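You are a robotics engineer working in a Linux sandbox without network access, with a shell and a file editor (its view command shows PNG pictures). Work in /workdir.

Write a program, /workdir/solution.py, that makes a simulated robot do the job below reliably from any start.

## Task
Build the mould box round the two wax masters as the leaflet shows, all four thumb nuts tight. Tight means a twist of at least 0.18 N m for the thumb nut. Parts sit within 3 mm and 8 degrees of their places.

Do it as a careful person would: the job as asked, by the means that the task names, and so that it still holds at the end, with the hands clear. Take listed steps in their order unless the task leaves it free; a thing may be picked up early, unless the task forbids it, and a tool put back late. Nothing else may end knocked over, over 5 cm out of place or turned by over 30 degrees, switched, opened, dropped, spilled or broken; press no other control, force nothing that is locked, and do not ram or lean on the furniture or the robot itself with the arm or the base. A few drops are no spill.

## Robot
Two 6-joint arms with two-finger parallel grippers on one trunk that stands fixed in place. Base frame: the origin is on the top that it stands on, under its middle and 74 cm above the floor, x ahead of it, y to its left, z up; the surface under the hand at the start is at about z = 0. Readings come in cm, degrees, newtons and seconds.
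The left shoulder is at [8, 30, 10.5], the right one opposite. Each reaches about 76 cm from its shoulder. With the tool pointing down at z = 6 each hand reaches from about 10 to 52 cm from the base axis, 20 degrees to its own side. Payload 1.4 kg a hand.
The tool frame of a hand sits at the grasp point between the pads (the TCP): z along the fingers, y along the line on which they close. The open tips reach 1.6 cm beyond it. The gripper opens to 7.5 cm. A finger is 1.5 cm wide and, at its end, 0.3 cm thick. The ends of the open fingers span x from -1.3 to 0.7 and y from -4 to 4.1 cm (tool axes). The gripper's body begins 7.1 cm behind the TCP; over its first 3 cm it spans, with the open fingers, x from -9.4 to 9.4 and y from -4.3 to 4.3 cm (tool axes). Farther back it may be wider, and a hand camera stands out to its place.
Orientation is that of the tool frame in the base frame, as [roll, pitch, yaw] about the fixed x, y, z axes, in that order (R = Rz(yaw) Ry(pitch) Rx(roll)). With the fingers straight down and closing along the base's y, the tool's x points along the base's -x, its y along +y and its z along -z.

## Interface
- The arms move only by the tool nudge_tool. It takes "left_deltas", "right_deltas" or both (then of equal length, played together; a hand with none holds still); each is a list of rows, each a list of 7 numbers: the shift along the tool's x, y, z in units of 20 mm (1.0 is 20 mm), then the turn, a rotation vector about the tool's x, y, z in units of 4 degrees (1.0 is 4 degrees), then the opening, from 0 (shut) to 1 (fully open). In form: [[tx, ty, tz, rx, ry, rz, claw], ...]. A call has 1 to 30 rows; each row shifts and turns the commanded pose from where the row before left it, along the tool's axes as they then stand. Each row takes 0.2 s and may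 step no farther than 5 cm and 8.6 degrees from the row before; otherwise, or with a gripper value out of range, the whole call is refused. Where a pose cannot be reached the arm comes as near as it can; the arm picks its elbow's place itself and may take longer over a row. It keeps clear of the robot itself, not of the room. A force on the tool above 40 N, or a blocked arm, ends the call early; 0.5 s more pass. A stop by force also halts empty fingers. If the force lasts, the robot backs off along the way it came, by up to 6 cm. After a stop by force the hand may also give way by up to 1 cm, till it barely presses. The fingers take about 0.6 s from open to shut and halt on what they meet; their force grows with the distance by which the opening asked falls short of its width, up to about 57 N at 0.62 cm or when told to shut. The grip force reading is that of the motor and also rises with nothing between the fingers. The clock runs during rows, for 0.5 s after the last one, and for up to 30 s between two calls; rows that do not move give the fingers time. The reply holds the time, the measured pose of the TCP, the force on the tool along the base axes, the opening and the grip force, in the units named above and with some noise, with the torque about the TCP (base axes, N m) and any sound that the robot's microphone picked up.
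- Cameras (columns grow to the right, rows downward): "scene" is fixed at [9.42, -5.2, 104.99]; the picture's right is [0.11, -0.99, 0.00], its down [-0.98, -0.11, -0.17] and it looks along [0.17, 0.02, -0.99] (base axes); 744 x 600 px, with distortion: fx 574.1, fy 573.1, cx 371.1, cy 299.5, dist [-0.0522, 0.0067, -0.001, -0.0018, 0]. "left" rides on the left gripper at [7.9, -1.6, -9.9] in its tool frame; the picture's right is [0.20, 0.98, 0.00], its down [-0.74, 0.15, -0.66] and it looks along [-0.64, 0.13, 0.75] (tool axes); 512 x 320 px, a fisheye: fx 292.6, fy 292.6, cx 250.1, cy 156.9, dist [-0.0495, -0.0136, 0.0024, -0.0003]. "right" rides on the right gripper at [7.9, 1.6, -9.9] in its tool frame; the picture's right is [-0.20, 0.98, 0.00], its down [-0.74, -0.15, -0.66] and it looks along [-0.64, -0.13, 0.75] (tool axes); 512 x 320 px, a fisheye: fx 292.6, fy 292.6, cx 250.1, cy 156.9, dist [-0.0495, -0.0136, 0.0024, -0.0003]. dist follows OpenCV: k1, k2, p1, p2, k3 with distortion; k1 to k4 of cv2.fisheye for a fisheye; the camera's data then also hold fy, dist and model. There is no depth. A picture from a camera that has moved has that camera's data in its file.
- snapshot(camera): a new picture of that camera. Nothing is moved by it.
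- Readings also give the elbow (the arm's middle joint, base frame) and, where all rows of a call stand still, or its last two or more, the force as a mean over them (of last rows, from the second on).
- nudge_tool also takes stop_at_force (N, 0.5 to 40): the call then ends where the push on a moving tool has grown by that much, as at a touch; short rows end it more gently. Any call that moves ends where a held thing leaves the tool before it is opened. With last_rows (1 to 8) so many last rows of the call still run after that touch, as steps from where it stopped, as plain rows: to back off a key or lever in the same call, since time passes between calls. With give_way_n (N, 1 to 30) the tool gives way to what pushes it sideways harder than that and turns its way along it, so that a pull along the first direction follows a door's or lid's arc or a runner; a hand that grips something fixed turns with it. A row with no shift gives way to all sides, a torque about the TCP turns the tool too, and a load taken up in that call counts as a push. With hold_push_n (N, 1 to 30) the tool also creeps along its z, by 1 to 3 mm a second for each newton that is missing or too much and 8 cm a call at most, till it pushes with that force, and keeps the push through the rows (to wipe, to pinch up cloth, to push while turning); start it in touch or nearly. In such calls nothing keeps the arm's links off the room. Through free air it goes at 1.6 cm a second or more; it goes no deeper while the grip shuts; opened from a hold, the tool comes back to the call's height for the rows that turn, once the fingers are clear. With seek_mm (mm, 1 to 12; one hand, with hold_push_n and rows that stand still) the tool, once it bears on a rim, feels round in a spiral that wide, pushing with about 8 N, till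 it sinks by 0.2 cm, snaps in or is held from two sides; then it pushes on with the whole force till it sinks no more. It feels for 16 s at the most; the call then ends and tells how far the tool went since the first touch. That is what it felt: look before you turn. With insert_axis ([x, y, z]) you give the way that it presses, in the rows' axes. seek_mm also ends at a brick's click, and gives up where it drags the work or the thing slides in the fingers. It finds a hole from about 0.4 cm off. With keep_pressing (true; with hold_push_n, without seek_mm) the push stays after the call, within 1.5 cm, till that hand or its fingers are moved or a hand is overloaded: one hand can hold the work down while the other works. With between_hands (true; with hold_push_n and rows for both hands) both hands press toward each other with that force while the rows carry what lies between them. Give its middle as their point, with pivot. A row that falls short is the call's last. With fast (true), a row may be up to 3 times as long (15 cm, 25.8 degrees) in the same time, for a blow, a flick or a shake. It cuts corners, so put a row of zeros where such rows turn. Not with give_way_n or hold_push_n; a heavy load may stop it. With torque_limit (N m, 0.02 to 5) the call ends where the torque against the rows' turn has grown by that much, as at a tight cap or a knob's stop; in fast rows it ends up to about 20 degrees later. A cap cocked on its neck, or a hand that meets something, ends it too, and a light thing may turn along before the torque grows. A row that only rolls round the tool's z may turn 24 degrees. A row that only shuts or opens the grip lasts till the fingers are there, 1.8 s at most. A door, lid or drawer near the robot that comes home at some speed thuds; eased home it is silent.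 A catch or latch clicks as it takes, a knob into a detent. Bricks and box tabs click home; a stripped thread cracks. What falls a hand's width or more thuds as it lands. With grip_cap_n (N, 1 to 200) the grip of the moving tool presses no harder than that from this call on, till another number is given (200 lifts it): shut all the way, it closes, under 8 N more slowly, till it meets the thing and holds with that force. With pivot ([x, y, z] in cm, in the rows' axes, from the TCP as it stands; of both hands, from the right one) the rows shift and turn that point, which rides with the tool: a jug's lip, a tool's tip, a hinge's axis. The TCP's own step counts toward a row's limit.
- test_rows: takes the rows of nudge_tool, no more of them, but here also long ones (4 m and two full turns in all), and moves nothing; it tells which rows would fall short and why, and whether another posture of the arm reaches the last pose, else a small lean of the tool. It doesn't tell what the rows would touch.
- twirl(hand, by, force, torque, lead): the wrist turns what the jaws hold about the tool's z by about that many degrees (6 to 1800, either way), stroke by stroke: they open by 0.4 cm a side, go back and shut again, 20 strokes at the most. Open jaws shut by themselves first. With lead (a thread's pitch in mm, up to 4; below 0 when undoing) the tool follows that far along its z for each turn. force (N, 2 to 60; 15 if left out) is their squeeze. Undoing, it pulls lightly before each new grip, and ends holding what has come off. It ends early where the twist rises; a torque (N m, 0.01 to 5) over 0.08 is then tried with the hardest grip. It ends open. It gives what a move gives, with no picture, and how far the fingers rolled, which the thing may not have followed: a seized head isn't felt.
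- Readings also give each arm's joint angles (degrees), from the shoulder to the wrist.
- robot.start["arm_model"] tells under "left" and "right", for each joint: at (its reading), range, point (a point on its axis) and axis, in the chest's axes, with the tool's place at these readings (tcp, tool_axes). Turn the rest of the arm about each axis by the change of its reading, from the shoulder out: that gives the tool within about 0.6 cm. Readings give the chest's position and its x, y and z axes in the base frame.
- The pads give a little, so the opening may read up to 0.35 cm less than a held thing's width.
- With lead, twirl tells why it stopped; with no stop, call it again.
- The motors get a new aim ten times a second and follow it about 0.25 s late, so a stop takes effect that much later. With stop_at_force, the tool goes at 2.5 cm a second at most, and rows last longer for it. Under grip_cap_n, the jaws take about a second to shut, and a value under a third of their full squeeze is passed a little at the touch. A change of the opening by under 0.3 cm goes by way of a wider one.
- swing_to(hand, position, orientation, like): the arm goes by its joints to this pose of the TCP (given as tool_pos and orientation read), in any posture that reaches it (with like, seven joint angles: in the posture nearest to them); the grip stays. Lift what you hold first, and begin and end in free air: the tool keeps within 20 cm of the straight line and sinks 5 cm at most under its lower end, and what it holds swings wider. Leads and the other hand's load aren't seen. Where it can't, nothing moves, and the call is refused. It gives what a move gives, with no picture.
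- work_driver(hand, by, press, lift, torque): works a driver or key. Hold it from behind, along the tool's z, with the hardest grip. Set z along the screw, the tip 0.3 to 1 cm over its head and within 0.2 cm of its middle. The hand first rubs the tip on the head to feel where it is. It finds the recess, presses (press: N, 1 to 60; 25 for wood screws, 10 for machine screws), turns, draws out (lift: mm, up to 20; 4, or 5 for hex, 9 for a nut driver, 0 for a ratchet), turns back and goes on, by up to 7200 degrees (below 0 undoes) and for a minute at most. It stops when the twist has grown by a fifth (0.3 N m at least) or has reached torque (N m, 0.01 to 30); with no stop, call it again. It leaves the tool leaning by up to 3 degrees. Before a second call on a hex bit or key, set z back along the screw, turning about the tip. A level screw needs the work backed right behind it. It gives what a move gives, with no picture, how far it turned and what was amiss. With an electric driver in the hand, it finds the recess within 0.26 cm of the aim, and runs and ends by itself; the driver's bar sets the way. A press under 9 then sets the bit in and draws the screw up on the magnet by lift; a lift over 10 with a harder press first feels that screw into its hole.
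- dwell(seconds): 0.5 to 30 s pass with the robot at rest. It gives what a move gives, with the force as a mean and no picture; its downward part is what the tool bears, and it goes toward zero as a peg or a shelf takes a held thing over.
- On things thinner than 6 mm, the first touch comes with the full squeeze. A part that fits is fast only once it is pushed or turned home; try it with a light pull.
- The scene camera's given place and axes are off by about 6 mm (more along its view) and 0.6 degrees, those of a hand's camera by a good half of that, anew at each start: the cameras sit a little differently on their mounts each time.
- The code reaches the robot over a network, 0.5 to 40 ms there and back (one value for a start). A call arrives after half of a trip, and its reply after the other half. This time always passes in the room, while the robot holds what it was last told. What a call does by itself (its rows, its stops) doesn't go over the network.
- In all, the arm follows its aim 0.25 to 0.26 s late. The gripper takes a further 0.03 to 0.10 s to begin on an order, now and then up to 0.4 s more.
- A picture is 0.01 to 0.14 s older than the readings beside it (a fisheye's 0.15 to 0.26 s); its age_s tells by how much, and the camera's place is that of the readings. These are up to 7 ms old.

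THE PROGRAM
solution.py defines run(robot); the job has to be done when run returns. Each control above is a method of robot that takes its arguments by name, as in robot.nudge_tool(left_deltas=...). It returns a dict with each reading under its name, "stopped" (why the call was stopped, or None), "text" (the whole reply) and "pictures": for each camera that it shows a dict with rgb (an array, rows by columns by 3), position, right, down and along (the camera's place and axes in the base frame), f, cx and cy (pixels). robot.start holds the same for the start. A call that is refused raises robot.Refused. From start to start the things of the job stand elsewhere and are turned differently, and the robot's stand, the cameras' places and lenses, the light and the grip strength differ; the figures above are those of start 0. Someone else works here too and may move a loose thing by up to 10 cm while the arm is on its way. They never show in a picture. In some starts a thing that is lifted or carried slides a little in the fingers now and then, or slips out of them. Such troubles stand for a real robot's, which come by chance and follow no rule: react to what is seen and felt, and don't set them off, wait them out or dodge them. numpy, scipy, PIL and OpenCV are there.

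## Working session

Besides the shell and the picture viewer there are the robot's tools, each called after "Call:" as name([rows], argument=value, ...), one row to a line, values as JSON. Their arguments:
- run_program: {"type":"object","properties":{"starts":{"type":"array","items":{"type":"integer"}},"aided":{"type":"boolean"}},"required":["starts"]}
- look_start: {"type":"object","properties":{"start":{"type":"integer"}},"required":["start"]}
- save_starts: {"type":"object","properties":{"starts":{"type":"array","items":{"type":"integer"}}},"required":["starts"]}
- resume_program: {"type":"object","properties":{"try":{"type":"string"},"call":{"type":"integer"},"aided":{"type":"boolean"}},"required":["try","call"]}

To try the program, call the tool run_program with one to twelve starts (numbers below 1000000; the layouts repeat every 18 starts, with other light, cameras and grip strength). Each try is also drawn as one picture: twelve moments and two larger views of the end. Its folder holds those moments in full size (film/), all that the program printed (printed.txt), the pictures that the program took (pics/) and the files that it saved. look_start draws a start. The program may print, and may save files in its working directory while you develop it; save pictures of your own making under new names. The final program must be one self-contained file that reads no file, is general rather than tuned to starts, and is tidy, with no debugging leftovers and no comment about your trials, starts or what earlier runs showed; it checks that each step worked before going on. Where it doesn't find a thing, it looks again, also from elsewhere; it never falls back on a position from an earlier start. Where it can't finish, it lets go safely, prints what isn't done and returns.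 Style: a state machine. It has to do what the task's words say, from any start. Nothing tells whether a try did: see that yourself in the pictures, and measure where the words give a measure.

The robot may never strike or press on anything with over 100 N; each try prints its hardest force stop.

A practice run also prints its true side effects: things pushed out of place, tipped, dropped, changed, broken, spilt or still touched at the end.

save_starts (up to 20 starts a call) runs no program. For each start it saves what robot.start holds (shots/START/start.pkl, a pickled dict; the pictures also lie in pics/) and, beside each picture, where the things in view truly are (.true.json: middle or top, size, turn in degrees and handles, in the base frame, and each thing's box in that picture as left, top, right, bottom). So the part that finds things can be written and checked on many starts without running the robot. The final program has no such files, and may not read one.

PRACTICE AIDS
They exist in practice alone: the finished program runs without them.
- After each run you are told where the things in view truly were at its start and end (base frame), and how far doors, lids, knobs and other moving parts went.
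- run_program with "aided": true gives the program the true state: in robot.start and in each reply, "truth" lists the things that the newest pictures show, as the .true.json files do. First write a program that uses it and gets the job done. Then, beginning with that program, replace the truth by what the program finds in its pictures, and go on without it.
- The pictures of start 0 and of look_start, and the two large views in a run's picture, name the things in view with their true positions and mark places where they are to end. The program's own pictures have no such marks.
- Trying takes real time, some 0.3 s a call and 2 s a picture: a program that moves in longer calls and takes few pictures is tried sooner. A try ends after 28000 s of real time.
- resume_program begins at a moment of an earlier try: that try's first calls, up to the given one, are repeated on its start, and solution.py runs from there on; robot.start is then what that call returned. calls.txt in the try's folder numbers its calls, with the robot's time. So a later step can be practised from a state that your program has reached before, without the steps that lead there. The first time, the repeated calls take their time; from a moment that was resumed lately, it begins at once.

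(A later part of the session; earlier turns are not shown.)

```bash
cd /workdir/dev; ls; wc -l src/*; cat src/p1_geometry.py src/p3_models.py
```

```text
__pycache__
a1.py
a2.py
a3.py
a4.py
a5.py
a6.py
a7.py
a8.py
a9.py
b1.py
b2.py
b3.py
b4.py
b5.py
b6.py
b7.py
b8.py
build.py
c1.py
c2.py
c3.py
c4.py
c5.py
c6.py
cal.pkl
common.py
d1.py
d2.py
d3.py
d4.py
d5.py
d6.py
d7.py
d8.py
d9.py
dry.py
e1.py
e2.py
exp.py
harness.py
k0.py
kin.py
lib.py
o1.txt
o2.txt
p0.py
rec.py
src
vis0.py
xlib.py
  173 src/p1_geometry.py
  241 src/p2_view.py
  157 src/p3_models.py
  285 src/p4_arm.py
  201 src/p5_plan.py
  154 src/p6_find.py
  178 src/p7_job.py
  512 src/p8_job.py
 1901 total
from collections import Counter
from dataclasses import dataclass, field
from functools import cache, cached_property
from itertools import product

import cv2
import numpy as np
from scipy.optimize import linear_sum_assignment
from scipy.spatial.transform import Rotation

rad, deg, norm = np.radians, np.degrees, np.linalg.norm
X, Y, Z = np.eye(3)


# ======================================================================================
# Poses (4 x 4 matrices, cm)
# ======================================================================================

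def rx(a):
    c, s = np.cos(a), np.sin(a)
    return np.array([[1, 0, 0], [0, c, -s], [0, s, c]])


def ry(a):
    c, s = np.cos(a), np.sin(a)
    return np.array([[c, 0, s], [0, 1, 0], [-s, 0, c]])


def rz(a):
    c, s = np.cos(a), np.sin(a)
    return np.array([[c, -s, 0], [s, c, 0], [0, 0, 1]])


def pose(R=None, p=(0, 0, 0)):
    T = np.eye(4)
    if R is not None:
        T[:3, :3] = R
    T[:3, 3] = p
    return T


def upright(x, y, z=0.0, yaw=0.0):
    return pose(rz(yaw), (x, y, z))


def inv(T):
    return pose(T[:3, :3].T, -T[:3, :3].T @ T[:3, 3])


def apply(T, points):
    return np.asarray(points, float) @ T[:3, :3].T + T[:3, 3]


def moved(T, shift):
    return pose(T[:3, :3], T[:3, 3] + shift)


def turn_of(R):
    return cv2.Rodrigues(np.ascontiguousarray(R))[0].ravel()


def turn_by(v):
    return cv2.Rodrigues(np.array(v, float))[0]


def step_by(x):
    """The pose of a shift x[:3] and a rotation vector x[3:]."""
    return pose(turn_by(x[3:]), x[:3])


def step_between(A, B):
    """The step, in A's axes, that leads from A to B."""
    D = inv(A) @ B
    return np.r_[D[:3, 3], turn_of(D[:3, :3])]


def blend(A, B, share):
    return A @ step_by(share * step_between(A, B))


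def near(A, B, shift, turn):
    """Whether two poses lie within so many centimetres and degrees."""
    step = step_between(A, B)
    return norm(step[:3]) < shift and deg(norm(step[3:])) < turn


def carry_over(T):
    """Turns a small step of a frame into the same step of the frame that it sees at T."""
    R, p = T[:3, :3], T[:3, 3]
    A = np.zeros((6, 6))
    A[:3, :3] = A[3:, 3:] = R.T
    A[:3, 3:] = R.T @ np.cross(np.eye(3), p).T
    return A


def spread(shift, turn):
    """The covariance of a pose from standard deviations in cm and degrees."""
    return np.diag(np.r_[np.broadcast_to(shift, 3), rad(np.broadcast_to(turn, 3))] ** 2)


def heading(T):
    return np.arctan2(T[1, 0], T[0, 0])


def lean(T):
    """Degrees by which the z axis is off the vertical."""
    return deg(np.arccos(np.clip(T[2, 2], -1, 1)))


def tool_pose(p, yaw=0.0, tilt=0.0, roll=0.0):
    """Fingers down, the camera looking along yaw, the fingers leaning that way by tilt (degrees)."""
    return pose(rz(rad(yaw)) @ ry(rad(-tilt)) @ np.diag([-1.0, 1, -1]) @ rx(rad(roll)), p)


# ======================================================================================
# Arm kinematics. Joints: azimuth, shoulder, elbow, wrist pitch, wrist side, wrist roll.
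# ======================================================================================

SIDES = {"left": 1, "right": -1}
UPPER_ARM, FOREARM, FOREARM_RISE = 26.4, np.hypot(24.5, 6.0), np.arctan2(6.0, 24.5)
FLANGE_TO_TOOL = pose([[0, 0, 1], [0, 1, 0], [-1, 0, 0]], (16.63, 0, -4.4))
JOINT_LOW = rad([-148, -88, -88, -88, -88, -118])
JOINT_HIGH = rad([148, 118, 85, 88, 88, 118])
JOINT_AXES = (2, 1, 1, 1, 2, 0)


def arm_base(side):
    return np.array([6.0, 30.0 * SIDES[side], 10.5])


def links(side, q):
    """The frames of the six joints, then the tool's."""
    frames = [pose(rz(q[0]), arm_base(side))]
    for link in (pose(ry(q[1]), (2, 0, 0)), pose(ry(q[2]), (0, 0, UPPER_ARM)), pose(ry(q[3]), (24.5, 0, 6)),
                 pose(rz(q[4]), (7.4, 0, 0)), pose(rx(q[5])), FLANGE_TO_TOOL):
        frames.append(frames[-1] @ link)
    return frames


def upper_arm_room(side, q, T):
    """Centimetres left between the upper arm and the camera or the tail of the gripper."""
    turn = rz(q[0])
    points = apply(T, [(8.6, -1.6 * SIDES[side], -10.6), (-8, 0, -7), (0, 0, 0)]) - arm_base(side) - 2 * turn[:, 0]
    axis = turn @ ry(q[1])[:, 2]
    return norm(points - np.outer(np.clip(points @ axis, -5, UPPER_ARM), axis), axis=1).min() - 7.5


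def joints_for(side, T):
    """The joint angles for a tool pose, and about how many degrees are left to the nearest limit."""
    flange = T @ inv(FLANGE_TO_TOOL)
    wrist = flange[:3, 3] - arm_base(side)
    azimuth = np.arctan2(wrist[1], wrist[0])
    R = rz(-azimuth) @ flange[:3, :3]
    swing, pitch = np.arcsin(np.clip(R[1, 0], -1, 1)), np.arctan2(-R[2, 0], R[0, 0])
    rest = (ry(pitch) @ rz(swing)).T @ R
    out = np.hypot(wrist[0], wrist[1]) - 2 - 7.4 * np.cos(pitch)
    up = wrist[2] + 7.4 * np.sin(pitch)
    span = np.hypot(out, up)
    bend = np.arccos(np.clip((UPPER_ARM ** 2 + span ** 2 - FOREARM ** 2) / (2 * UPPER_ARM * span), -1, 1))
    shoulder = np.arctan2(out, up) - bend
    fore = FOREARM_RISE - np.arctan2(up - UPPER_ARM * np.cos(shoulder), out - UPPER_ARM * np.sin(shoulder))
    q = np.array([azimuth, shoulder, fore - shoulder, pitch - fore, swing, np.arctan2(rest[2, 1], rest[1, 1])])
    stretch = UPPER_ARM + FOREARM - 0.2 - span
    return q, min(deg(np.minimum(q - JOINT_LOW, JOINT_HIGH - q).min()), 5 * stretch, 4 * upper_arm_room(side, q, T))


def jacobian(frames):
    """Steps of the tool, in its own axes, per radian of each joint."""
    tool = frames[-1]
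    axes = np.array([F[:3, k] for F, k in zip(frames, JOINT_AXES)])
    arms = tool[:3, 3] - np.array([F[:3, 3] for F in frames[:6]])
    return np.vstack([(np.cross(axes, arms) @ tool[:3, :3]).T, (axes @ tool[:3, :3]).T])


# ======================================================================================
# What the things look like. Each model gives the edges seen from an eye in its own frame.
# ======================================================================================

PLATE_TOP, STUD_TOP, PIN_TOP = 1.6, 8.13, 2.25
STUDS = [(x, y) for x in (4.0, -4.0) for y in (6.0, -6.0)]
PINS = [(0.0, 2.6), (0.0, -2.6)]
PLATE_BOXES = [block(14, 18, 0, PLATE_TOP)] + [block(0.8, 0.8, PLATE_TOP, 5.2, x, y) for x, y in STUDS]
PLATE_BOXES += [drum(0.55, 5.2, STUD_TOP, x, y) for x, y in STUDS]
FRAME_BARS = [block(14.4, 2, 0, 0.8, 0, y) for y in (4.2, -4.2)] + [block(2.4, 10.4, 0, 0.8, x, 0) for x in (6, -6)]


def finger_edges(gap):
    def model(eye):
        edges = []
        for side in (-1, 1):
            def at(x, thick, z):
                return x, side * (gap / 2 + thick), z
            edges += [line(at(0.475, 0.35, 1.18), at(0.475, 0.68, -0.72), side * Y, LIGHTER, 0.15),
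                      line(at(0.48, 0.93, -1.48), at(0.49, 1.835, -3.69), side * Y, LIGHTER, 0.17),
                      line(at(0.475, 0.06, 1.616), at(0.475, 0.22, 1.616), Z, LIGHTER, 0.03),
                      line(at(0.2, -0.026, 1.576), at(-0.6, -0.026, 1.461), -side * Y, LIGHTER, 0.15),
                      line(at(-1.2, -0.007, 1.0), at(-3.6, 0.115, -1.74), -side * Y, LIGHTER, 0.25)]
        return np.vstack(edges)
    return model


def finger_hulls(gap):
    """The corners of the convex pieces of both fingers and of the rail above them."""
    sections = [(1.62, -0.8, 0.31), (-0.97, -2.9, 0.73), (-4.6, -7.5, 2.25), (-5.8, -9.0, 2.35)]
    hulls = [[(x, side * (gap / 2 + y), z) for z, back, thick in pair for x in (0.5, back) for y in (0, thick)]
             for side in (-1, 1) for pair in zip(sections, sections[1:])]
    return hulls + [[(x, y, z) for x in (0.6, -9) for y in (-5, 0, 5) for z in (-4.9, -8)]]


def plate_edges(eye):
    edges = []
    for out, along, reach, half in ((X, Y, 7, 9), (-X, Y, 7, 9), (Y, X, 9, 7), (-Y, X, 9, 7)):
        a, b = reach * out - half * along, reach * out + half * along
        side_seen = eye @ out > reach + 0.1 * eye[2]
        if side_seen:
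            edges += [line(a + PLATE_TOP * Z, b + PLATE_TOP * Z, out, DARKER, 0.4), line(a + 0.37 * Z, b + 0.37 * Z, out, (0.5, 0.7, 0), 0.8)]
        elif eye @ out < reach + 0.02 * eye[2]:
            edges.append(line(a + PLATE_TOP * Z, b + PLATE_TOP * Z, out, GREENER, 0.4))
    edges = np.vstack(edges)
    return edges[unhidden(edges[:, :3], eye, PLATE_BOXES[1:])]


def stud_edges(eye, studs=STUDS):
    """The threaded ends of the studs."""
    edges = []
    for x, y in studs:
        top = ring(np.array([x, y, STUD_TOP]), 0.25, ANY, 14)
        edges += [flanks(x, y, 0.25, 7.0, STUD_TOP - 0.1, eye, ANY), top[~facing(top, eye)]]
    return np.vstack(edges)


def shank_edges(eye, studs=STUDS):
    """Where the studs' square shanks meet the plate."""
    edges = np.vstack([turned(line((0.35, -0.3, 0), (0.35, 0.3, 0), X, LIGHTER, 0.15), upright(x, y, PLATE_TOP, k * np.pi / 2))
                       for x, y in studs for k in range(4)])
    return edges[facing(edges, eye)]



def quartered(edges):
    return np.vstack([turned(edges, upright(0, 0, 0, k * np.pi / 2)) for k in range(4)])


def rim(radius, z, bulge=0.0, rise=0.0, turn=0.0):
    """Points round a body; five petals make them bulge and rise."""
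    angle = np.linspace(0, 2 * np.pi, round(radius * 32), endpoint=False)
    petal = np.abs(np.cos(2.5 * (angle - turn))) - 0.64
    out = radius + bulge * petal
    return np.c_[out * np.cos(angle), out * np.sin(angle), z + rise * petal]


def outline_of(rims, eye, change):
    """The parts of a body's rims that make its outline."""
    axes = np.linalg.svd(eye[None])[2]
    seen = [(points - eye) @ axes.T for points in rims]
    flat = [(c[:, 1] + 1j * c[:, 2]) / c[:, 0] for c in seen]
    edges = []
    for points, own in zip(rims, flat):
        free = np.ones(len(own), bool)
        for other in flat:
            if other is not own:
                a, b = own - other.mean(), other - other.mean()
                free &= np.abs(a) > np.interp(np.angle(a), np.angle(b), np.abs(b), period=2 * np.pi)
        along = np.roll(points, -1, axis=0) - np.roll(points, 1, axis=0)
        along /= norm(along, axis=1, keepdims=True)
        edges.append(edges_at(points, along, np.cross(along, Z), change)[free])
    return np.vstack(edges)


def hole(x, y, z, radius, change=DARKER, count=14):
    edges = ring(np.array([x, y, z]), radius, change, count)
    edges[:, 6:9] *= -1
    return edges


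def nut_edges(eye):
    rims = outline_of([rim(1.25, 0.55), rim(1.25, 1.6)], eye, COOLER)
    return np.vstack([rims, flanks(0, 0, 1.25, 0.7, 1.5, eye, COOLER, 0.4), hole(0, 0, 1.6, 0.3)])


def rose_edges(eye):
    return outline_of([rim(1.4, 0), rim(1.89, 1.86, 0.23, 0.81), rim(1.48, 2.37, 0.35, 0.23, 0.5)], eye, (0, 0.5, -0.3))


def daisy_edges(eye):
    return np.vstack([outline_of([rim(1.4, 0), rim(1.94, 1.39)], eye, COOLER), ring(2.08 * Z, 0.58, (0.5, 0.8, -0.3))])


def post_edges(eye):
    grey = (-0.6, 0.8, 0)
    top = [line((1.1, y, 4.5), (1.1, y + 0.6, 4.5), X, grey, 0.15) for y in (-1.04, 0.44)]
    top += [line((0.71, -0.24, 4.5), (0.71, 0.24, 4.5), X, grey, 0.16), line((0.47, -0.4, 4.5), (0.47, 0.4, 4.5), -X, DARKER, 0.2)]
    edges = [quartered(np.vstack(top))]
    for k in range(4):
        T = upright(0, 0, 0, k * np.pi / 2)
        x, y, _ = apply(inv(T), eye)
        if x > 1.1 + 0.25 * abs(y) + 0.15 * abs(eye[2] - 2):
            face = [line((1.1, s * 0.25, 0.3), (1.1, s * 0.25, 3.7), -s * Y, ANY, 0.5) for s in (-1, 1)]
            face += [line((1.1, s * 1.1, 0.3), (1.1, s * 1.1, 4.2), s * Y, ANY, 0.5) for s in (-1, 1) if s * y < 1.1]
            face += [line((1.1, s, 0), (1.1, s + 0.6, 0), -Z, ANY, 0.2) for s in (-1.0, 0.4)]
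            edges.append(turned(np.vstack(face), T))
    return np.vstack(edges)


def wall_edges(length, foot):
    """Foot: whether the lower corner is free. The top of a wall looks pale along its far side."""
    def model(eye):
        x, face, change = length / 2, np.copysign(1, eye[1]), (0, 0.3, -0.7)
        edges = [line((-x, face * y, 4.4), (x, face * y, 4.4), face * np.sign(y) * Y, change, 0.3) for y in (0.19, -0.14)]
        for end in (-1, 1):
            if end * eye[0] > x + 0.5:
                edges += [line((end * x, s * 0.19, 0.6), (end * x, s * 0.19, 4.3), s * Y, change, 0.3) for s in (-1, 1)]
                edges += [line((end * x, -0.1, 0), (end * x, 0.1, 0), -Z, change, 0.02)] if foot else []
            else:
                edges.append(line((end * x, -0.1, 4.4), (end * x, 0.1, 4.4), end * X, change, 0.02))
                if abs(eye[1]) > 1:
                    edges.append(line((end * x, face * 0.19, 0.6), (end * x, face * 0.19, 4.3), end * X, change, 0.3))
        return np.vstack(edges)
    return model


def frame_edges(eye):
    edges = [hole(x, y, 0.8, 0.38) for x in (-6, 6) for y in (-4, 4)]
    for out, along, reach, half in ((X, Y, 7.2, 5.2), (Y, X, 5.2, 7.2), (X, Y, -4.8, 3.2), (Y, X, -3.2, 4.8)):
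        for o in (out, -out):
            a, b = reach * o - half * along, reach * o + half * along
            side_seen = eye @ o > reach
            edges.append(line(a + (0 if side_seen else 0.8) * Z, b + (0 if side_seen else 0.8) * Z, o, WARMER, 0.4))
    edges = np.vstack(edges)
    return edges[unhidden(edges[:, :3], eye, FRAME_BARS)]
```

```bash
cd /workdir/dev; cat src/p4_arm.py
```

```text
# ======================================================================================
# The arms: calibration against the plate, and motion in true poses
# ======================================================================================

MASSES = [(1, (0, 0, 13), 1.2), (2, (12, 0, 6), 0.9), (3, (4, 0, 0), 0.45), (4, (3, 0, 0), 0.4), (6, (-1, 0, -8), 0.75)]
FRICTION = rad([0.10, 0.22, 0.14, 0.18, 0.17, 0.17])
FULL_GAP = 7.5


def gravity(frames):
    """The torques of the arm's weight on its joints, N m."""
    torque = np.zeros(6)
    for link, centre, mass in MASSES:
        centre = apply(frames[link], centre)
        for j in range(min(link + 1, 6)):
            axis, arm = frames[j][:3, JOINT_AXES[j]], centre - frames[j][:3, 3]
            torque[j] += 0.0981 * mass * (axis[1] * arm[0] - axis[0] * arm[1])
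    return torque


class Calibration:
    """A Kalman filter for the plate's place and for how far each hand lies from its readings.

    An arm has six groups of six errors: its foot, its joints' zeros, their sag, their backlash,
    its tool, and a rest that holds only near the pose where it was seen."""

    REST = spread(0.04, 0.15)

    def __init__(self):
        means, variances = [], []
        for sign in SIDES.values():
            means += [np.r_[0, 0, 0, rad([0.3 * sign, -0.4, 0])], np.zeros(12),
                      rad([-0.1, -0.02, -0.02, -0.04, -0.04, -0.01]), np.zeros(12)]
            variances += [np.diag(spread(0.35, 0.4)), rad([1.0, 1.0, 1.0, 2.0, 2.2, 2.6]) ** 2,
                          rad([0.01, 0.1, 0.25, 0.6, 0.7, 0.3]) ** 2, np.full(6, rad(0.03) ** 2),
                          np.diag(spread(0.2, 0.3)), np.diag(self.REST)]
        self.x = np.concatenate(means + [np.zeros(3)])
        self.P = np.diag(np.concatenate(variances + [np.zeros(3)]))

    @staticmethod
    def part(side):
        first = 36 * list(SIDES).index(side)
        return slice(first, first + 36)

    @property
    def plate(self):
        return upright(self.x[-3], self.x[-2], 0, self.x[-1])

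    def guess_plate(self, T, shift, turn):
        self.x[-3:] = T[0, 3], T[1, 3], heading(T)
        self.P[-3:], self.P[:, -3:] = 0, 0
        self.doubt_plate(shift, turn)

    def doubt_plate(self, shift, turn):
        self.P[-3:, -3:] += np.diag([shift, shift, rad(turn)]) ** 2

    def forget(self, side, way):
        """Lets the rest fade after the hand has gone a way (cm)."""
        rest, keep = slice(self.part(side).stop - 6, self.part(side).stop), np.exp(-way / 15)
        self.x[rest] *= keep
        self.P[rest] *= keep
        self.P[:, rest] *= keep
        self.P[rest, rest] += (1 - keep ** 2) * self.REST

    def tool(self, side, q, play):
        foot, zero, sag, lash, tool, rest = self.x[self.part(side)].reshape(6, 6)
        base = pose(None, arm_base(side))
        frames = links(side, q + zero + sag * gravity(links(side, q)) + lash * play)
        return base @ step_by(foot) @ inv(base) @ frames[-1] @ step_by(tool + rest)

    def tool_slopes(self, side, q, play):
        frames = links(side, q)
        J, H = jacobian(frames), np.zeros((6, len(self.x)))
        H[:, self.part(side)] = np.hstack([carry_over(moved(frames[-1], -arm_base(side))), J, J * gravity(frames),
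                                           J * play, np.eye(6), np.eye(6)])
        return H

    def plate_seen(self, side, q, play):
        """The plate in the tool's frame, and its steps per error."""
        T = inv(self.tool(side, q, play)) @ self.plate
        H = -carry_over(T) @ self.tool_slopes(side, q, play)
        H[:2, -3:-1], H[5, -1] = self.plate[:2, :2].T, 1
        return T, H

    def plate_doubt(self, side, q, play):
        H = self.plate_seen(side, q, play)[1]
        return H @ self.P @ H.T

    def level_doubt(self, side, q, play, T):
        """By how many centimetres the hand may misjudge the height of the table at T."""
        A = carry_over(inv(self.plate) @ T)
        return np.sqrt(A[2] @ self.plate_doubt(side, q, play) @ A[2])

    def learn(self, side, q, play, fit):
        """Takes in a fit of the plate, made with the tool where this calibration had it."""
        before, seen = self.x.copy(), inv(self.tool(side, q, play)) @ fit.T
        information = fit.information / 3
        for _ in range(3):
            T, H = self.plate_seen(side, q, play)
            pull = fit.pull / 3 + information @ (step_between(T, seen) + H @ (self.x - before))
            gain = self.P @ H.T @ np.linalg.inv(information @ H @ self.P @ H.T + np.eye(6))
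            self.x = before + gain @ pull
        P = self.P - gain @ information @ H @ self.P
        self.P = (P + P.T) / 2


def eased(count):
    """Shares of a way for so many rows, slow at both ends."""
    return (1 - np.cos(np.pi * np.arange(1, count + 1) / count)) / 2


def straight(A, B, pace=2.0):
    """Poses from A to B along a line, at pace cm a row at most."""
    way = step_between(A, B)
    count = int(np.ceil(1.57 * max(norm(way[:3]) / pace, deg(norm(way[3:])) / 7, 0.1)))
    return [A @ step_by(share * way) for share in eased(count)]


def arm_boxes(side, q):
    """Boxes round the upper arm, the forearm, the wrist and the gripper."""
    frames = links(side, q)
    sizes = ((1, (0, 0, 13), (4.5, 5, 17.5)), (2, (12, 0, 4), (16.5, 5, 6.5)), (3, (3, 0, 0), (7, 4.5, 5)), (6, (1.5, 0, -9.5), (12, 5, 11.5)))
    return [Box(frames[link] @ pose(None, centre), np.array(half)) for link, centre, half in sizes]


@dataclass
class Shot:
    side: str
    picture: dict
    q: np.ndarray
    play: np.ndarray
    gap: float
    hiders: list = ()


class Arm:
    def __init__(self, robot, side, calibration):
        self.robot, self.side, self.calibration = robot, side, calibration
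        self.play, self.way, self.claw = np.zeros(6), np.zeros(6), 1.0
        self.q = joints_for(side, self.pose_in(robot.start))[0]
        self.take(robot.start)
        self.command = self.read
        self.mount = inv(self.read) @ self.camera_in(robot.start["pictures"][side])

    def pose_in(self, reply):
        angles = reply[self.side + "_orientation"]
        return pose(Rotation.from_euler("xyz", angles, degrees=True).as_matrix(), reply[self.side + "_tool_pos"])

    @staticmethod
    def camera_in(picture):
        axes = np.array([picture["right"], picture["down"], picture["along"]]).T
        return pose(Rotation.from_matrix(axes).as_matrix(), picture["position"])

    def take(self, reply, passed=()):
        """Takes over a reply's readings; passed are the joint angles that led there."""
        self.reply, self.read, self.gap = reply, self.pose_in(reply), reply[self.side + "_finger_gap"]
        q, before = joints_for(self.side, self.read)[0], self.q
        self.calibration.forget(self.side, 30 * np.abs(q - before).max())
        for step in passed:
            before = np.where(np.abs(step - q) > rad(0.7), step, before)
        self.q, self.play = q, np.clip(self.play + (q - before) / rad(0.15), -1, 1)

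    def adopt(self, reply):
        """Takes over the readings of a call that left the command wherever the hand got to."""
        self.take(reply)
        self.command, self.way = self.read, np.zeros(6)
        return reply

    @property
    def T(self):
        return self.calibration.tool(self.side, self.q, self.play)

    def joints(self, T, rounds=3):
        """The readings at which the tool is truly at T, and the degrees left to the nearest limit."""
        read = T
        for _ in range(rounds):
            q = joints_for(self.side, read)[0]
            read = links(self.side, q)[-1] @ inv(self.calibration.tool(self.side, q, self.play)) @ T
        return joints_for(self.side, read)

    def send(self, commands, passed=(), gap=None, **options):
        """Plays commanded poses, after the fingers have gone to a new gap if one is given.

        Returns why the call was stopped or fell short, or None."""
        if gap is not None:
            self.claw, commands = float(np.clip(gap / FULL_GAP, 0, 1)), [self.command] + commands
        rows, stride = [], 3 if options.get("fast") else 1
        for command in commands:
            step = step_between(self.command, command)
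            count = int(max(norm(step[:3]) / 4.5, deg(norm(step[3:])) / 8.2) / stride) + 1
            for left in range(count, 0, -1):
                step = step_between(self.command, command) / left
                rows.append([*(step[:3] / 2).tolist(), *(deg(step[3:]) / 4).tolist(), self.claw])
                self.command = self.command @ step_by(step)
        for first in range(0, len(rows), 30):
            reply = self.robot.nudge_tool(**{self.side + "_deltas": rows[first:first + 30]}, **options)
            stopped = reply["stopped"] or ("out of reach" if "out of reach" in reply["text"] else None)
            if stopped:
                self.adopt(reply)
                return stopped
        self.take(reply, passed)
        return None

    def follow(self, path, free=True, **options):
        """Goes through joint angles, leading each joint by its friction. Returns why it was stopped, or None.

        In free air, the place where it comes to rest tells where the command truly lies."""
        commands, before = [], self.q
        for q in path:
            self.way, before = np.clip(self.way + (q - before) / rad(0.2), -1, 1), q
            commands.append(links(self.side, q + FRICTION * self.way)[-1])
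        stopped = self.send(commands + commands[-1:] * 2, path, **options)
        if free and not stopped:
            implied = links(self.side, self.q + FRICTION * self.way)[-1]
            drift = step_between(self.command, implied)
            self.command = blend(self.command, implied, np.clip(max(norm(drift[:3]) / 0.6, deg(norm(drift[3:])) / 1.5), 0.3, 1))
        return stopped

    def trace(self, poses, **options):
        """Goes through true poses."""
        return self.follow([self.joints(T)[0] for T in poses], **options)

    def slide(self, T, pace=2.0, **options):
        """Moves the tool along a line to the true pose T."""
        return self.trace(straight(self.T, T, pace), **options)

    def lead(self, start, poses, **options):
        """Moves the command as the true poses go on from start, wherever the tool is held back."""
        origin = self.command @ inv(links(self.side, self.joints(start)[0])[-1])
        return self.send([origin @ links(self.side, self.joints(T)[0])[-1] for T in list(poses) + [poses[-1]]], **options)

    def mend(self, T, point, gains):
        """The step of the command that takes away so much of the tool's miss of T, at a point of it."""
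        turn = 0.8 * step_between(self.T, T)[3:]
        shift = self.T[:3, :3].T @ ((apply(T, point) - apply(self.T, point)) * gains)
        return step_by(np.r_[shift - np.cross(turn, point), turn])

    def settle(self, T, point=(0, 0, 0), within=0.05, tries=6):
        """Works against the joints' friction till a point of the tool lies as it does at T, above all sideways."""
        for left in range(tries, -1, -1):
            shift, turn = apply(T, point) - apply(self.T, point), step_between(self.T, T)[3:]
            if norm(shift * [1, 1, 0.35]) < within and deg(norm(turn)) < 9 * within:
                return True
            if left and self.send([self.command @ self.mend(T, point, [1.0, 1.0, 0.7])] * 2):
                break
        return False

    def steer(self, start, poses, point, gains=(0.8, 0.8, 0.3)):
        """Goes through near poses one by one, and mends the miss of each on the way to the next."""
        for before, T in zip([start] + poses, poses):
            self.send([self.command @ self.mend(before, point, gains) @ inv(before) @ T] * 2)

    def set_gap(self, gap, **options):
        return self.send([self.command], gap=gap, **options)

    @property
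    def twist(self):
        """The torque about the vertical, N m."""
        return self.reply[self.side + "_ft_torque"][2]

    def picture(self):
        return self.robot.snapshot(camera=self.side)["pictures"][self.side]

    def shoot(self):
        return Shot(self.side, self.picture(), self.q, self.play, self.gap)

    def view(self, shot):
        """A shot as the calibration now has it, without the fingers."""
        T = self.calibration.tool(self.side, shot.q, shot.play)
        view = View(shot.picture, T @ self.mount, shot.hiders)
        for hull in finger_hulls(shot.gap):
            view.cover(hull, T)
        return view

    def find_mount(self):
        """Finds where the camera sits from the outline of the open fingers."""
        seen = inv(self.mount)
        A = carry_over(seen)
        fit = fit_edges(View(self.picture(), np.eye(4)), finger_edges(self.gap), seen, A @ spread(0.35, 0.3) @ A.T,
                        search=30, reaches=(10, 7, 5, 3, 2, 2))
        if fit.agreement > 0.85:
            self.mount = inv(fit.T)
        return fit.agreement > 0.85
```

```bash
cd /workdir/dev; cat src/p5_plan.py
```

```text
# ======================================================================================
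# The kinds of things, how they are gripped, and where they belong
# ======================================================================================

@dataclass(eq=False)
class Kind:
    name: str
    boxes: list
    edges: object = None
    folds: int = 2                  # in so many turns about its z it is the same
    holds: list = ()                # poses of the tool in its frame, each with a cost
    width: float = 0.0              # between the pads
    room: float = 2.0               # by which the fingers stand wider on the way in
    squeeze: float = 30.0
    entry: float = 0.0              # above its seat, where it meets what guides it
    rise: float = 7.5               # above its seat, where it clears all that is there
    held_edges: object = None


@dataclass(eq=False)
class Thing:
    kind: Kind
    T: np.ndarray
    trust: float = 0.0

    @property
    def boxes(self):
        return [box.at(self.T) for box in self.kind.boxes]

    @property
    def place(self):
        return self.T[:3, 3]


@dataclass(eq=False)
class Seat:
    kind: Kind
    T: np.ndarray                   # in the plate's frame
    filled: bool = False
    proud: float = 0.0              # by which a nut still stands above it

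    @property
    def done(self):
        return self.filled and not self.proud


def holds_at(places, best):
    return [(tool_pose(p, 0, tilt), cost + abs(tilt - best) / 25) for p, cost in places for tilt in (0, 10, 20, 30, 38, 45)]


def wall_kind(name, length):
    return Kind(name, [block(length, 0.4, 0, 4.4)], wall_edges(length, False), 2, holds_at([((3.3 - length / 2, 0, 4.1), 0)], 15),
                width=0.4, room=1.6, squeeze=40, entry=4.5, rise=5.4, held_edges=wall_edges(length, True))


ROSE = Kind("rose", [drum(3.7, 0, 2.6)], rose_edges, 24, holds_at([((0, 0, 2.2), 0)], 10), width=3.6, entry=0.65)
DAISY = Kind("daisy", [drum(3.8, 0, 2.2)], daisy_edges, 24, holds_at([((0, 0, 2.1), 0)], 10), width=3.7, entry=0.65)
POST = Kind("post", [block(2.2, 2.2, 0, 4.5)], post_edges, 4, holds_at([((0, 0, 3.6), 0), ((0, 0, 2.6), 0.4)], 10),
            width=2.2, entry=6.53, rise=9.0)
LONG_WALL, SHORT_WALL = WALLS = wall_kind("long wall", 10.5), wall_kind("short wall", 6.5)
FRAME = Kind("frame", FRAME_BARS, frame_edges, 2,
             holds_at([((x, y, z), abs(x) / 3 + z - 1.15) for x in (0, -1.7, 1.7) for y in (4.2, -4.2) for z in (1.15, 1.75)], 15),
             width=2.0, room=1.8, squeeze=50, entry=2.03, rise=4.0)
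NUT = Kind("nut", [drum(2.5, 0, 1.6)], nut_edges, 24, holds_at([((0, 0, 1.9), 0)], 0), width=2.5, squeeze=25, entry=1.23, rise=3.7)
WALL_REST = Kind("wall rest", [block(13, 16.5, 0, 0.8)] + [block(6, 1.4, 0, 1.8, 0, y) for y in (-6.3, -2.1, 2.1, 6.3)])
FRAME_REST = Kind("frame rest", [block(1.2, 13.4, 0, 1.2, x) for x in (3.5, -3.5)] + [block(7, 2, 0, 1.2)])
LEAFLET = Kind("leaflet", [Box(pose(ry(rad(22)), (-2.4, 0, 0)) @ pose(None, (4, 0, 15)), np.array([4, 21.3, 16]))])
THREAD_START, THREAD_PITCH = 0.8, 0.13


def leaflet_steps():
    """The seats, step by step. Within a step the order is free."""
    return [[Seat(kind, upright(*pin, PLATE_TOP)) for kind, pin in zip((ROSE, DAISY), PINS)],
            [Seat(POST, upright(*stud, PLATE_TOP)) for stud in STUDS],
            [Seat(LONG_WALL, upright(x, 0, PLATE_TOP, np.pi / 2)) for x in (4, -4)]
            + [Seat(SHORT_WALL, upright(0, y, PLATE_TOP)) for y in (6, -6)],
            [Seat(FRAME, upright(0, 0, 6.1, np.pi / 2))],
            [Seat(NUT, upright(*stud, 6.9), proud=THREAD_START) for stud in STUDS]]


# ======================================================================================
# Planning
# ======================================================================================

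@cache
def hand_points(side, gap):
    """Points on the surface of the gripper and of its camera, in the tool's frame."""
    points = []
    for z in (1.62, 1.2, 0.6, 0, -0.6, -1.2, -1.9, -2.6, -3.3, -4, -4.7):
        back = np.interp(z, (-4.6, -3.5, -2.2, 1.4, 1.62), (-9, -6, -4, -0.8, -0.3))
        thick = np.interp(z, (-4.6, -0.97, 1.62), (2.25, 0.73, 0.31))
        points += [(x, sign * (gap / 2 + y), z) for x in np.linspace(back, 0.5, int((0.5 - back) / 0.8) + 2)
                   for sign in (-1, 1) for y in (0, thick)]
    points += [(x, y, -5.5) for x in np.linspace(-9.4, 0.6, 10) for y in np.linspace(-4.6, 4.6, 9)]
    points += [(x, y, z) for x in (-9.4, -4.4, 0.6) for y in (-4.6, 0, 4.6) for z in (-8, -11, -15, -20)]
    camera = Box(pose(None, (8.6, -1.6 * SIDES[side], -10.6)), np.full(3, 1.6)).points(1.6)
    return np.vstack([points, camera, [(x, -0.2 * x * SIDES[side], -10.5) for x in (2, 3.5, 5, 6.5)]])


def clearance(points, boxes):
    """The least distance of points from boxes and from the table, up to 3 cm."""
    low, high = points.min(axis=0) - 3, points.max(axis=0) + 3
    least = min(3.0, points[:, 2].min() + 0.5)
    for box in boxes:
        if (box.bounds[1] > low).all() and (box.bounds[0] < high).all():
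            least = min(least, box.distance(points).min())
    return least


def arm_room(side, q, T, points, boxes):
    """The clearance of points of the tool at T, of the wrist and of the elbow."""
    joints = [frame[:3, 3] + 6 * way for frame in links(side, q)[2:4] for way in (X, Y, -X, -Y)]
    return min(clearance(apply(T, points), boxes), clearance(np.array(joints), boxes))


def backed(T, rise):
    """A pose drawn back along the fingers till it is so much higher."""
    return T @ pose(None, (0, 0, rise / min(T[2, 2], -0.6)))


def strain(arm, poses, gap, boxes):
    """A cost for how near the poses come to the joints' limits and to the boxes; infinite if too near."""
    if any(joints_for(arm.side, T)[1] < -8 for T in poses):
        return np.inf
    postures = [arm.joints(T, 1) for T in poses]
    margin = min(15.0, *(margin for _, margin in postures))
    if margin < 3:
        return np.inf
    room = min(arm_room(arm.side, q, T, hand_points(arm.side, gap), boxes) for T, (q, _) in zip(poses, postures))
    return np.inf if room < 0.15 else 6 / margin + 0.5 / min(room, 1.5) + 0.2 * abs(postures[0][0][5])


def taking_strain(arm, kind, T, boxes):
    return strain(arm, [T, backed(T, 6), backed(T, 3), backed(moved(T, 2 * Z), 4.5)], kind.width + kind.room, boxes)


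def putting_strain(arm, kind, T, boxes):
    return strain(arm, [T, moved(T, kind.rise * Z)], kind.width + 0.9, boxes)


def turns_of(kind, T):
    """The poses in which a thing at T is the same."""
    return [T @ pose(rz(2 * np.pi * k / kind.folds)) for k in range(kind.folds)]


def spin_range(arm, place, hold, boxes):
    """The widest sweep, clockwise, of a hand that holds a nut there: its first and last turn of the nut's frame."""
    yaws = rad(np.arange(200, -201, -10)) + np.arctan2(*(place - arm_base(arm.side))[1::-1])
    free = [putting_strain(arm, NUT, upright(*place, yaw) @ hold, boxes) < 3 for yaw in yaws]
    ends = np.flatnonzero(np.diff(np.r_[False, free, False])).reshape(-1, 2)
    first, after = max(ends, key=lambda run: run[1] - run[0], default=(0, 1))
    return yaws[first], yaws[after - 1]


def ways_to(q0, q1):
    """Ways between two postures, first the straight one, then higher, wider and nearer arcs."""
    share = np.linspace(0, 1, 49)[:, None]
    yield q0 + (q1 - q0) * share
    level = q0 + (q1 - q0) * (1 - np.cos(np.pi * np.clip((share - 0.08) / 0.84, 0, 1))) / 2
    height = np.sin(np.pi * np.minimum(np.minimum(share, 1 - share) / 0.5, 0.5))
    for shoulder, elbow in ((4, 0), (8, 0), (13, 0), (0, -12), (0, -25), (20, 8), (30, 20), (45, 35)):
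        yield np.clip(level + height * rad([0, -shoulder, elbow, 0, 0, 0]), JOINT_LOW + 0.01, JOINT_HIGH - 0.01)


def paced(side, way, pace=4.0):
    """Joint angles along a way, one set a row."""
    tools = [links(side, q)[-1] for q in way]
    steps = np.array([step_between(A, B) for A, B in zip(tools, tools[1:])])
    rows = np.r_[0, np.cumsum(np.maximum(norm(steps[:, :3], axis=1) / pace, deg(norm(steps[:, 3:], axis=1)) / 7.5) + 1e-6)]
    speed = np.minimum(1, np.minimum(*[np.arange(1, int(rows[-1]) + 5)[::k] for k in (1, -1)]) / 3.5)
    at = np.cumsum(speed) / speed.sum() * rows[-1]
    return np.array([np.interp(at, rows, joint) for joint in way.T]).T


def way_between(arm, T, points, boxes, wanted=1.3):
    """Joint angles on which the points of the tool's frame reach the pose T clear of the boxes, or None."""
    goal, margin = arm.joints(T)
    if margin < 0:
        return None

    def room(tool, q):
        return min(arm_room(arm.side, q, tool, points, boxes), upper_arm_room(arm.side, q, tool) + wanted)

    ends = [(room(tool, q), tool[:3, 3]) for tool, q in ((arm.T, arm.q), (T, goal))]
    best, least_lack = None, np.inf
    for way in ways_to(arm.q, goal):
        lack = 0.0
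        for q in way:
            tool = arm.calibration.tool(arm.side, q, arm.play)
            need = min(wanted, *(free - 0.1 + 0.2 * norm(tool[:3, 3] - place) for free, place in ends))
            free = room(tool, q)
            lack = max(lack, need - free if free > min(need - 0.15, 0.4) else np.inf)
            if lack >= least_lack:
                break
        else:
            best, least_lack = way, lack
            if lack == 0:
                break
    return None if best is None else paced(arm.side, best)
```

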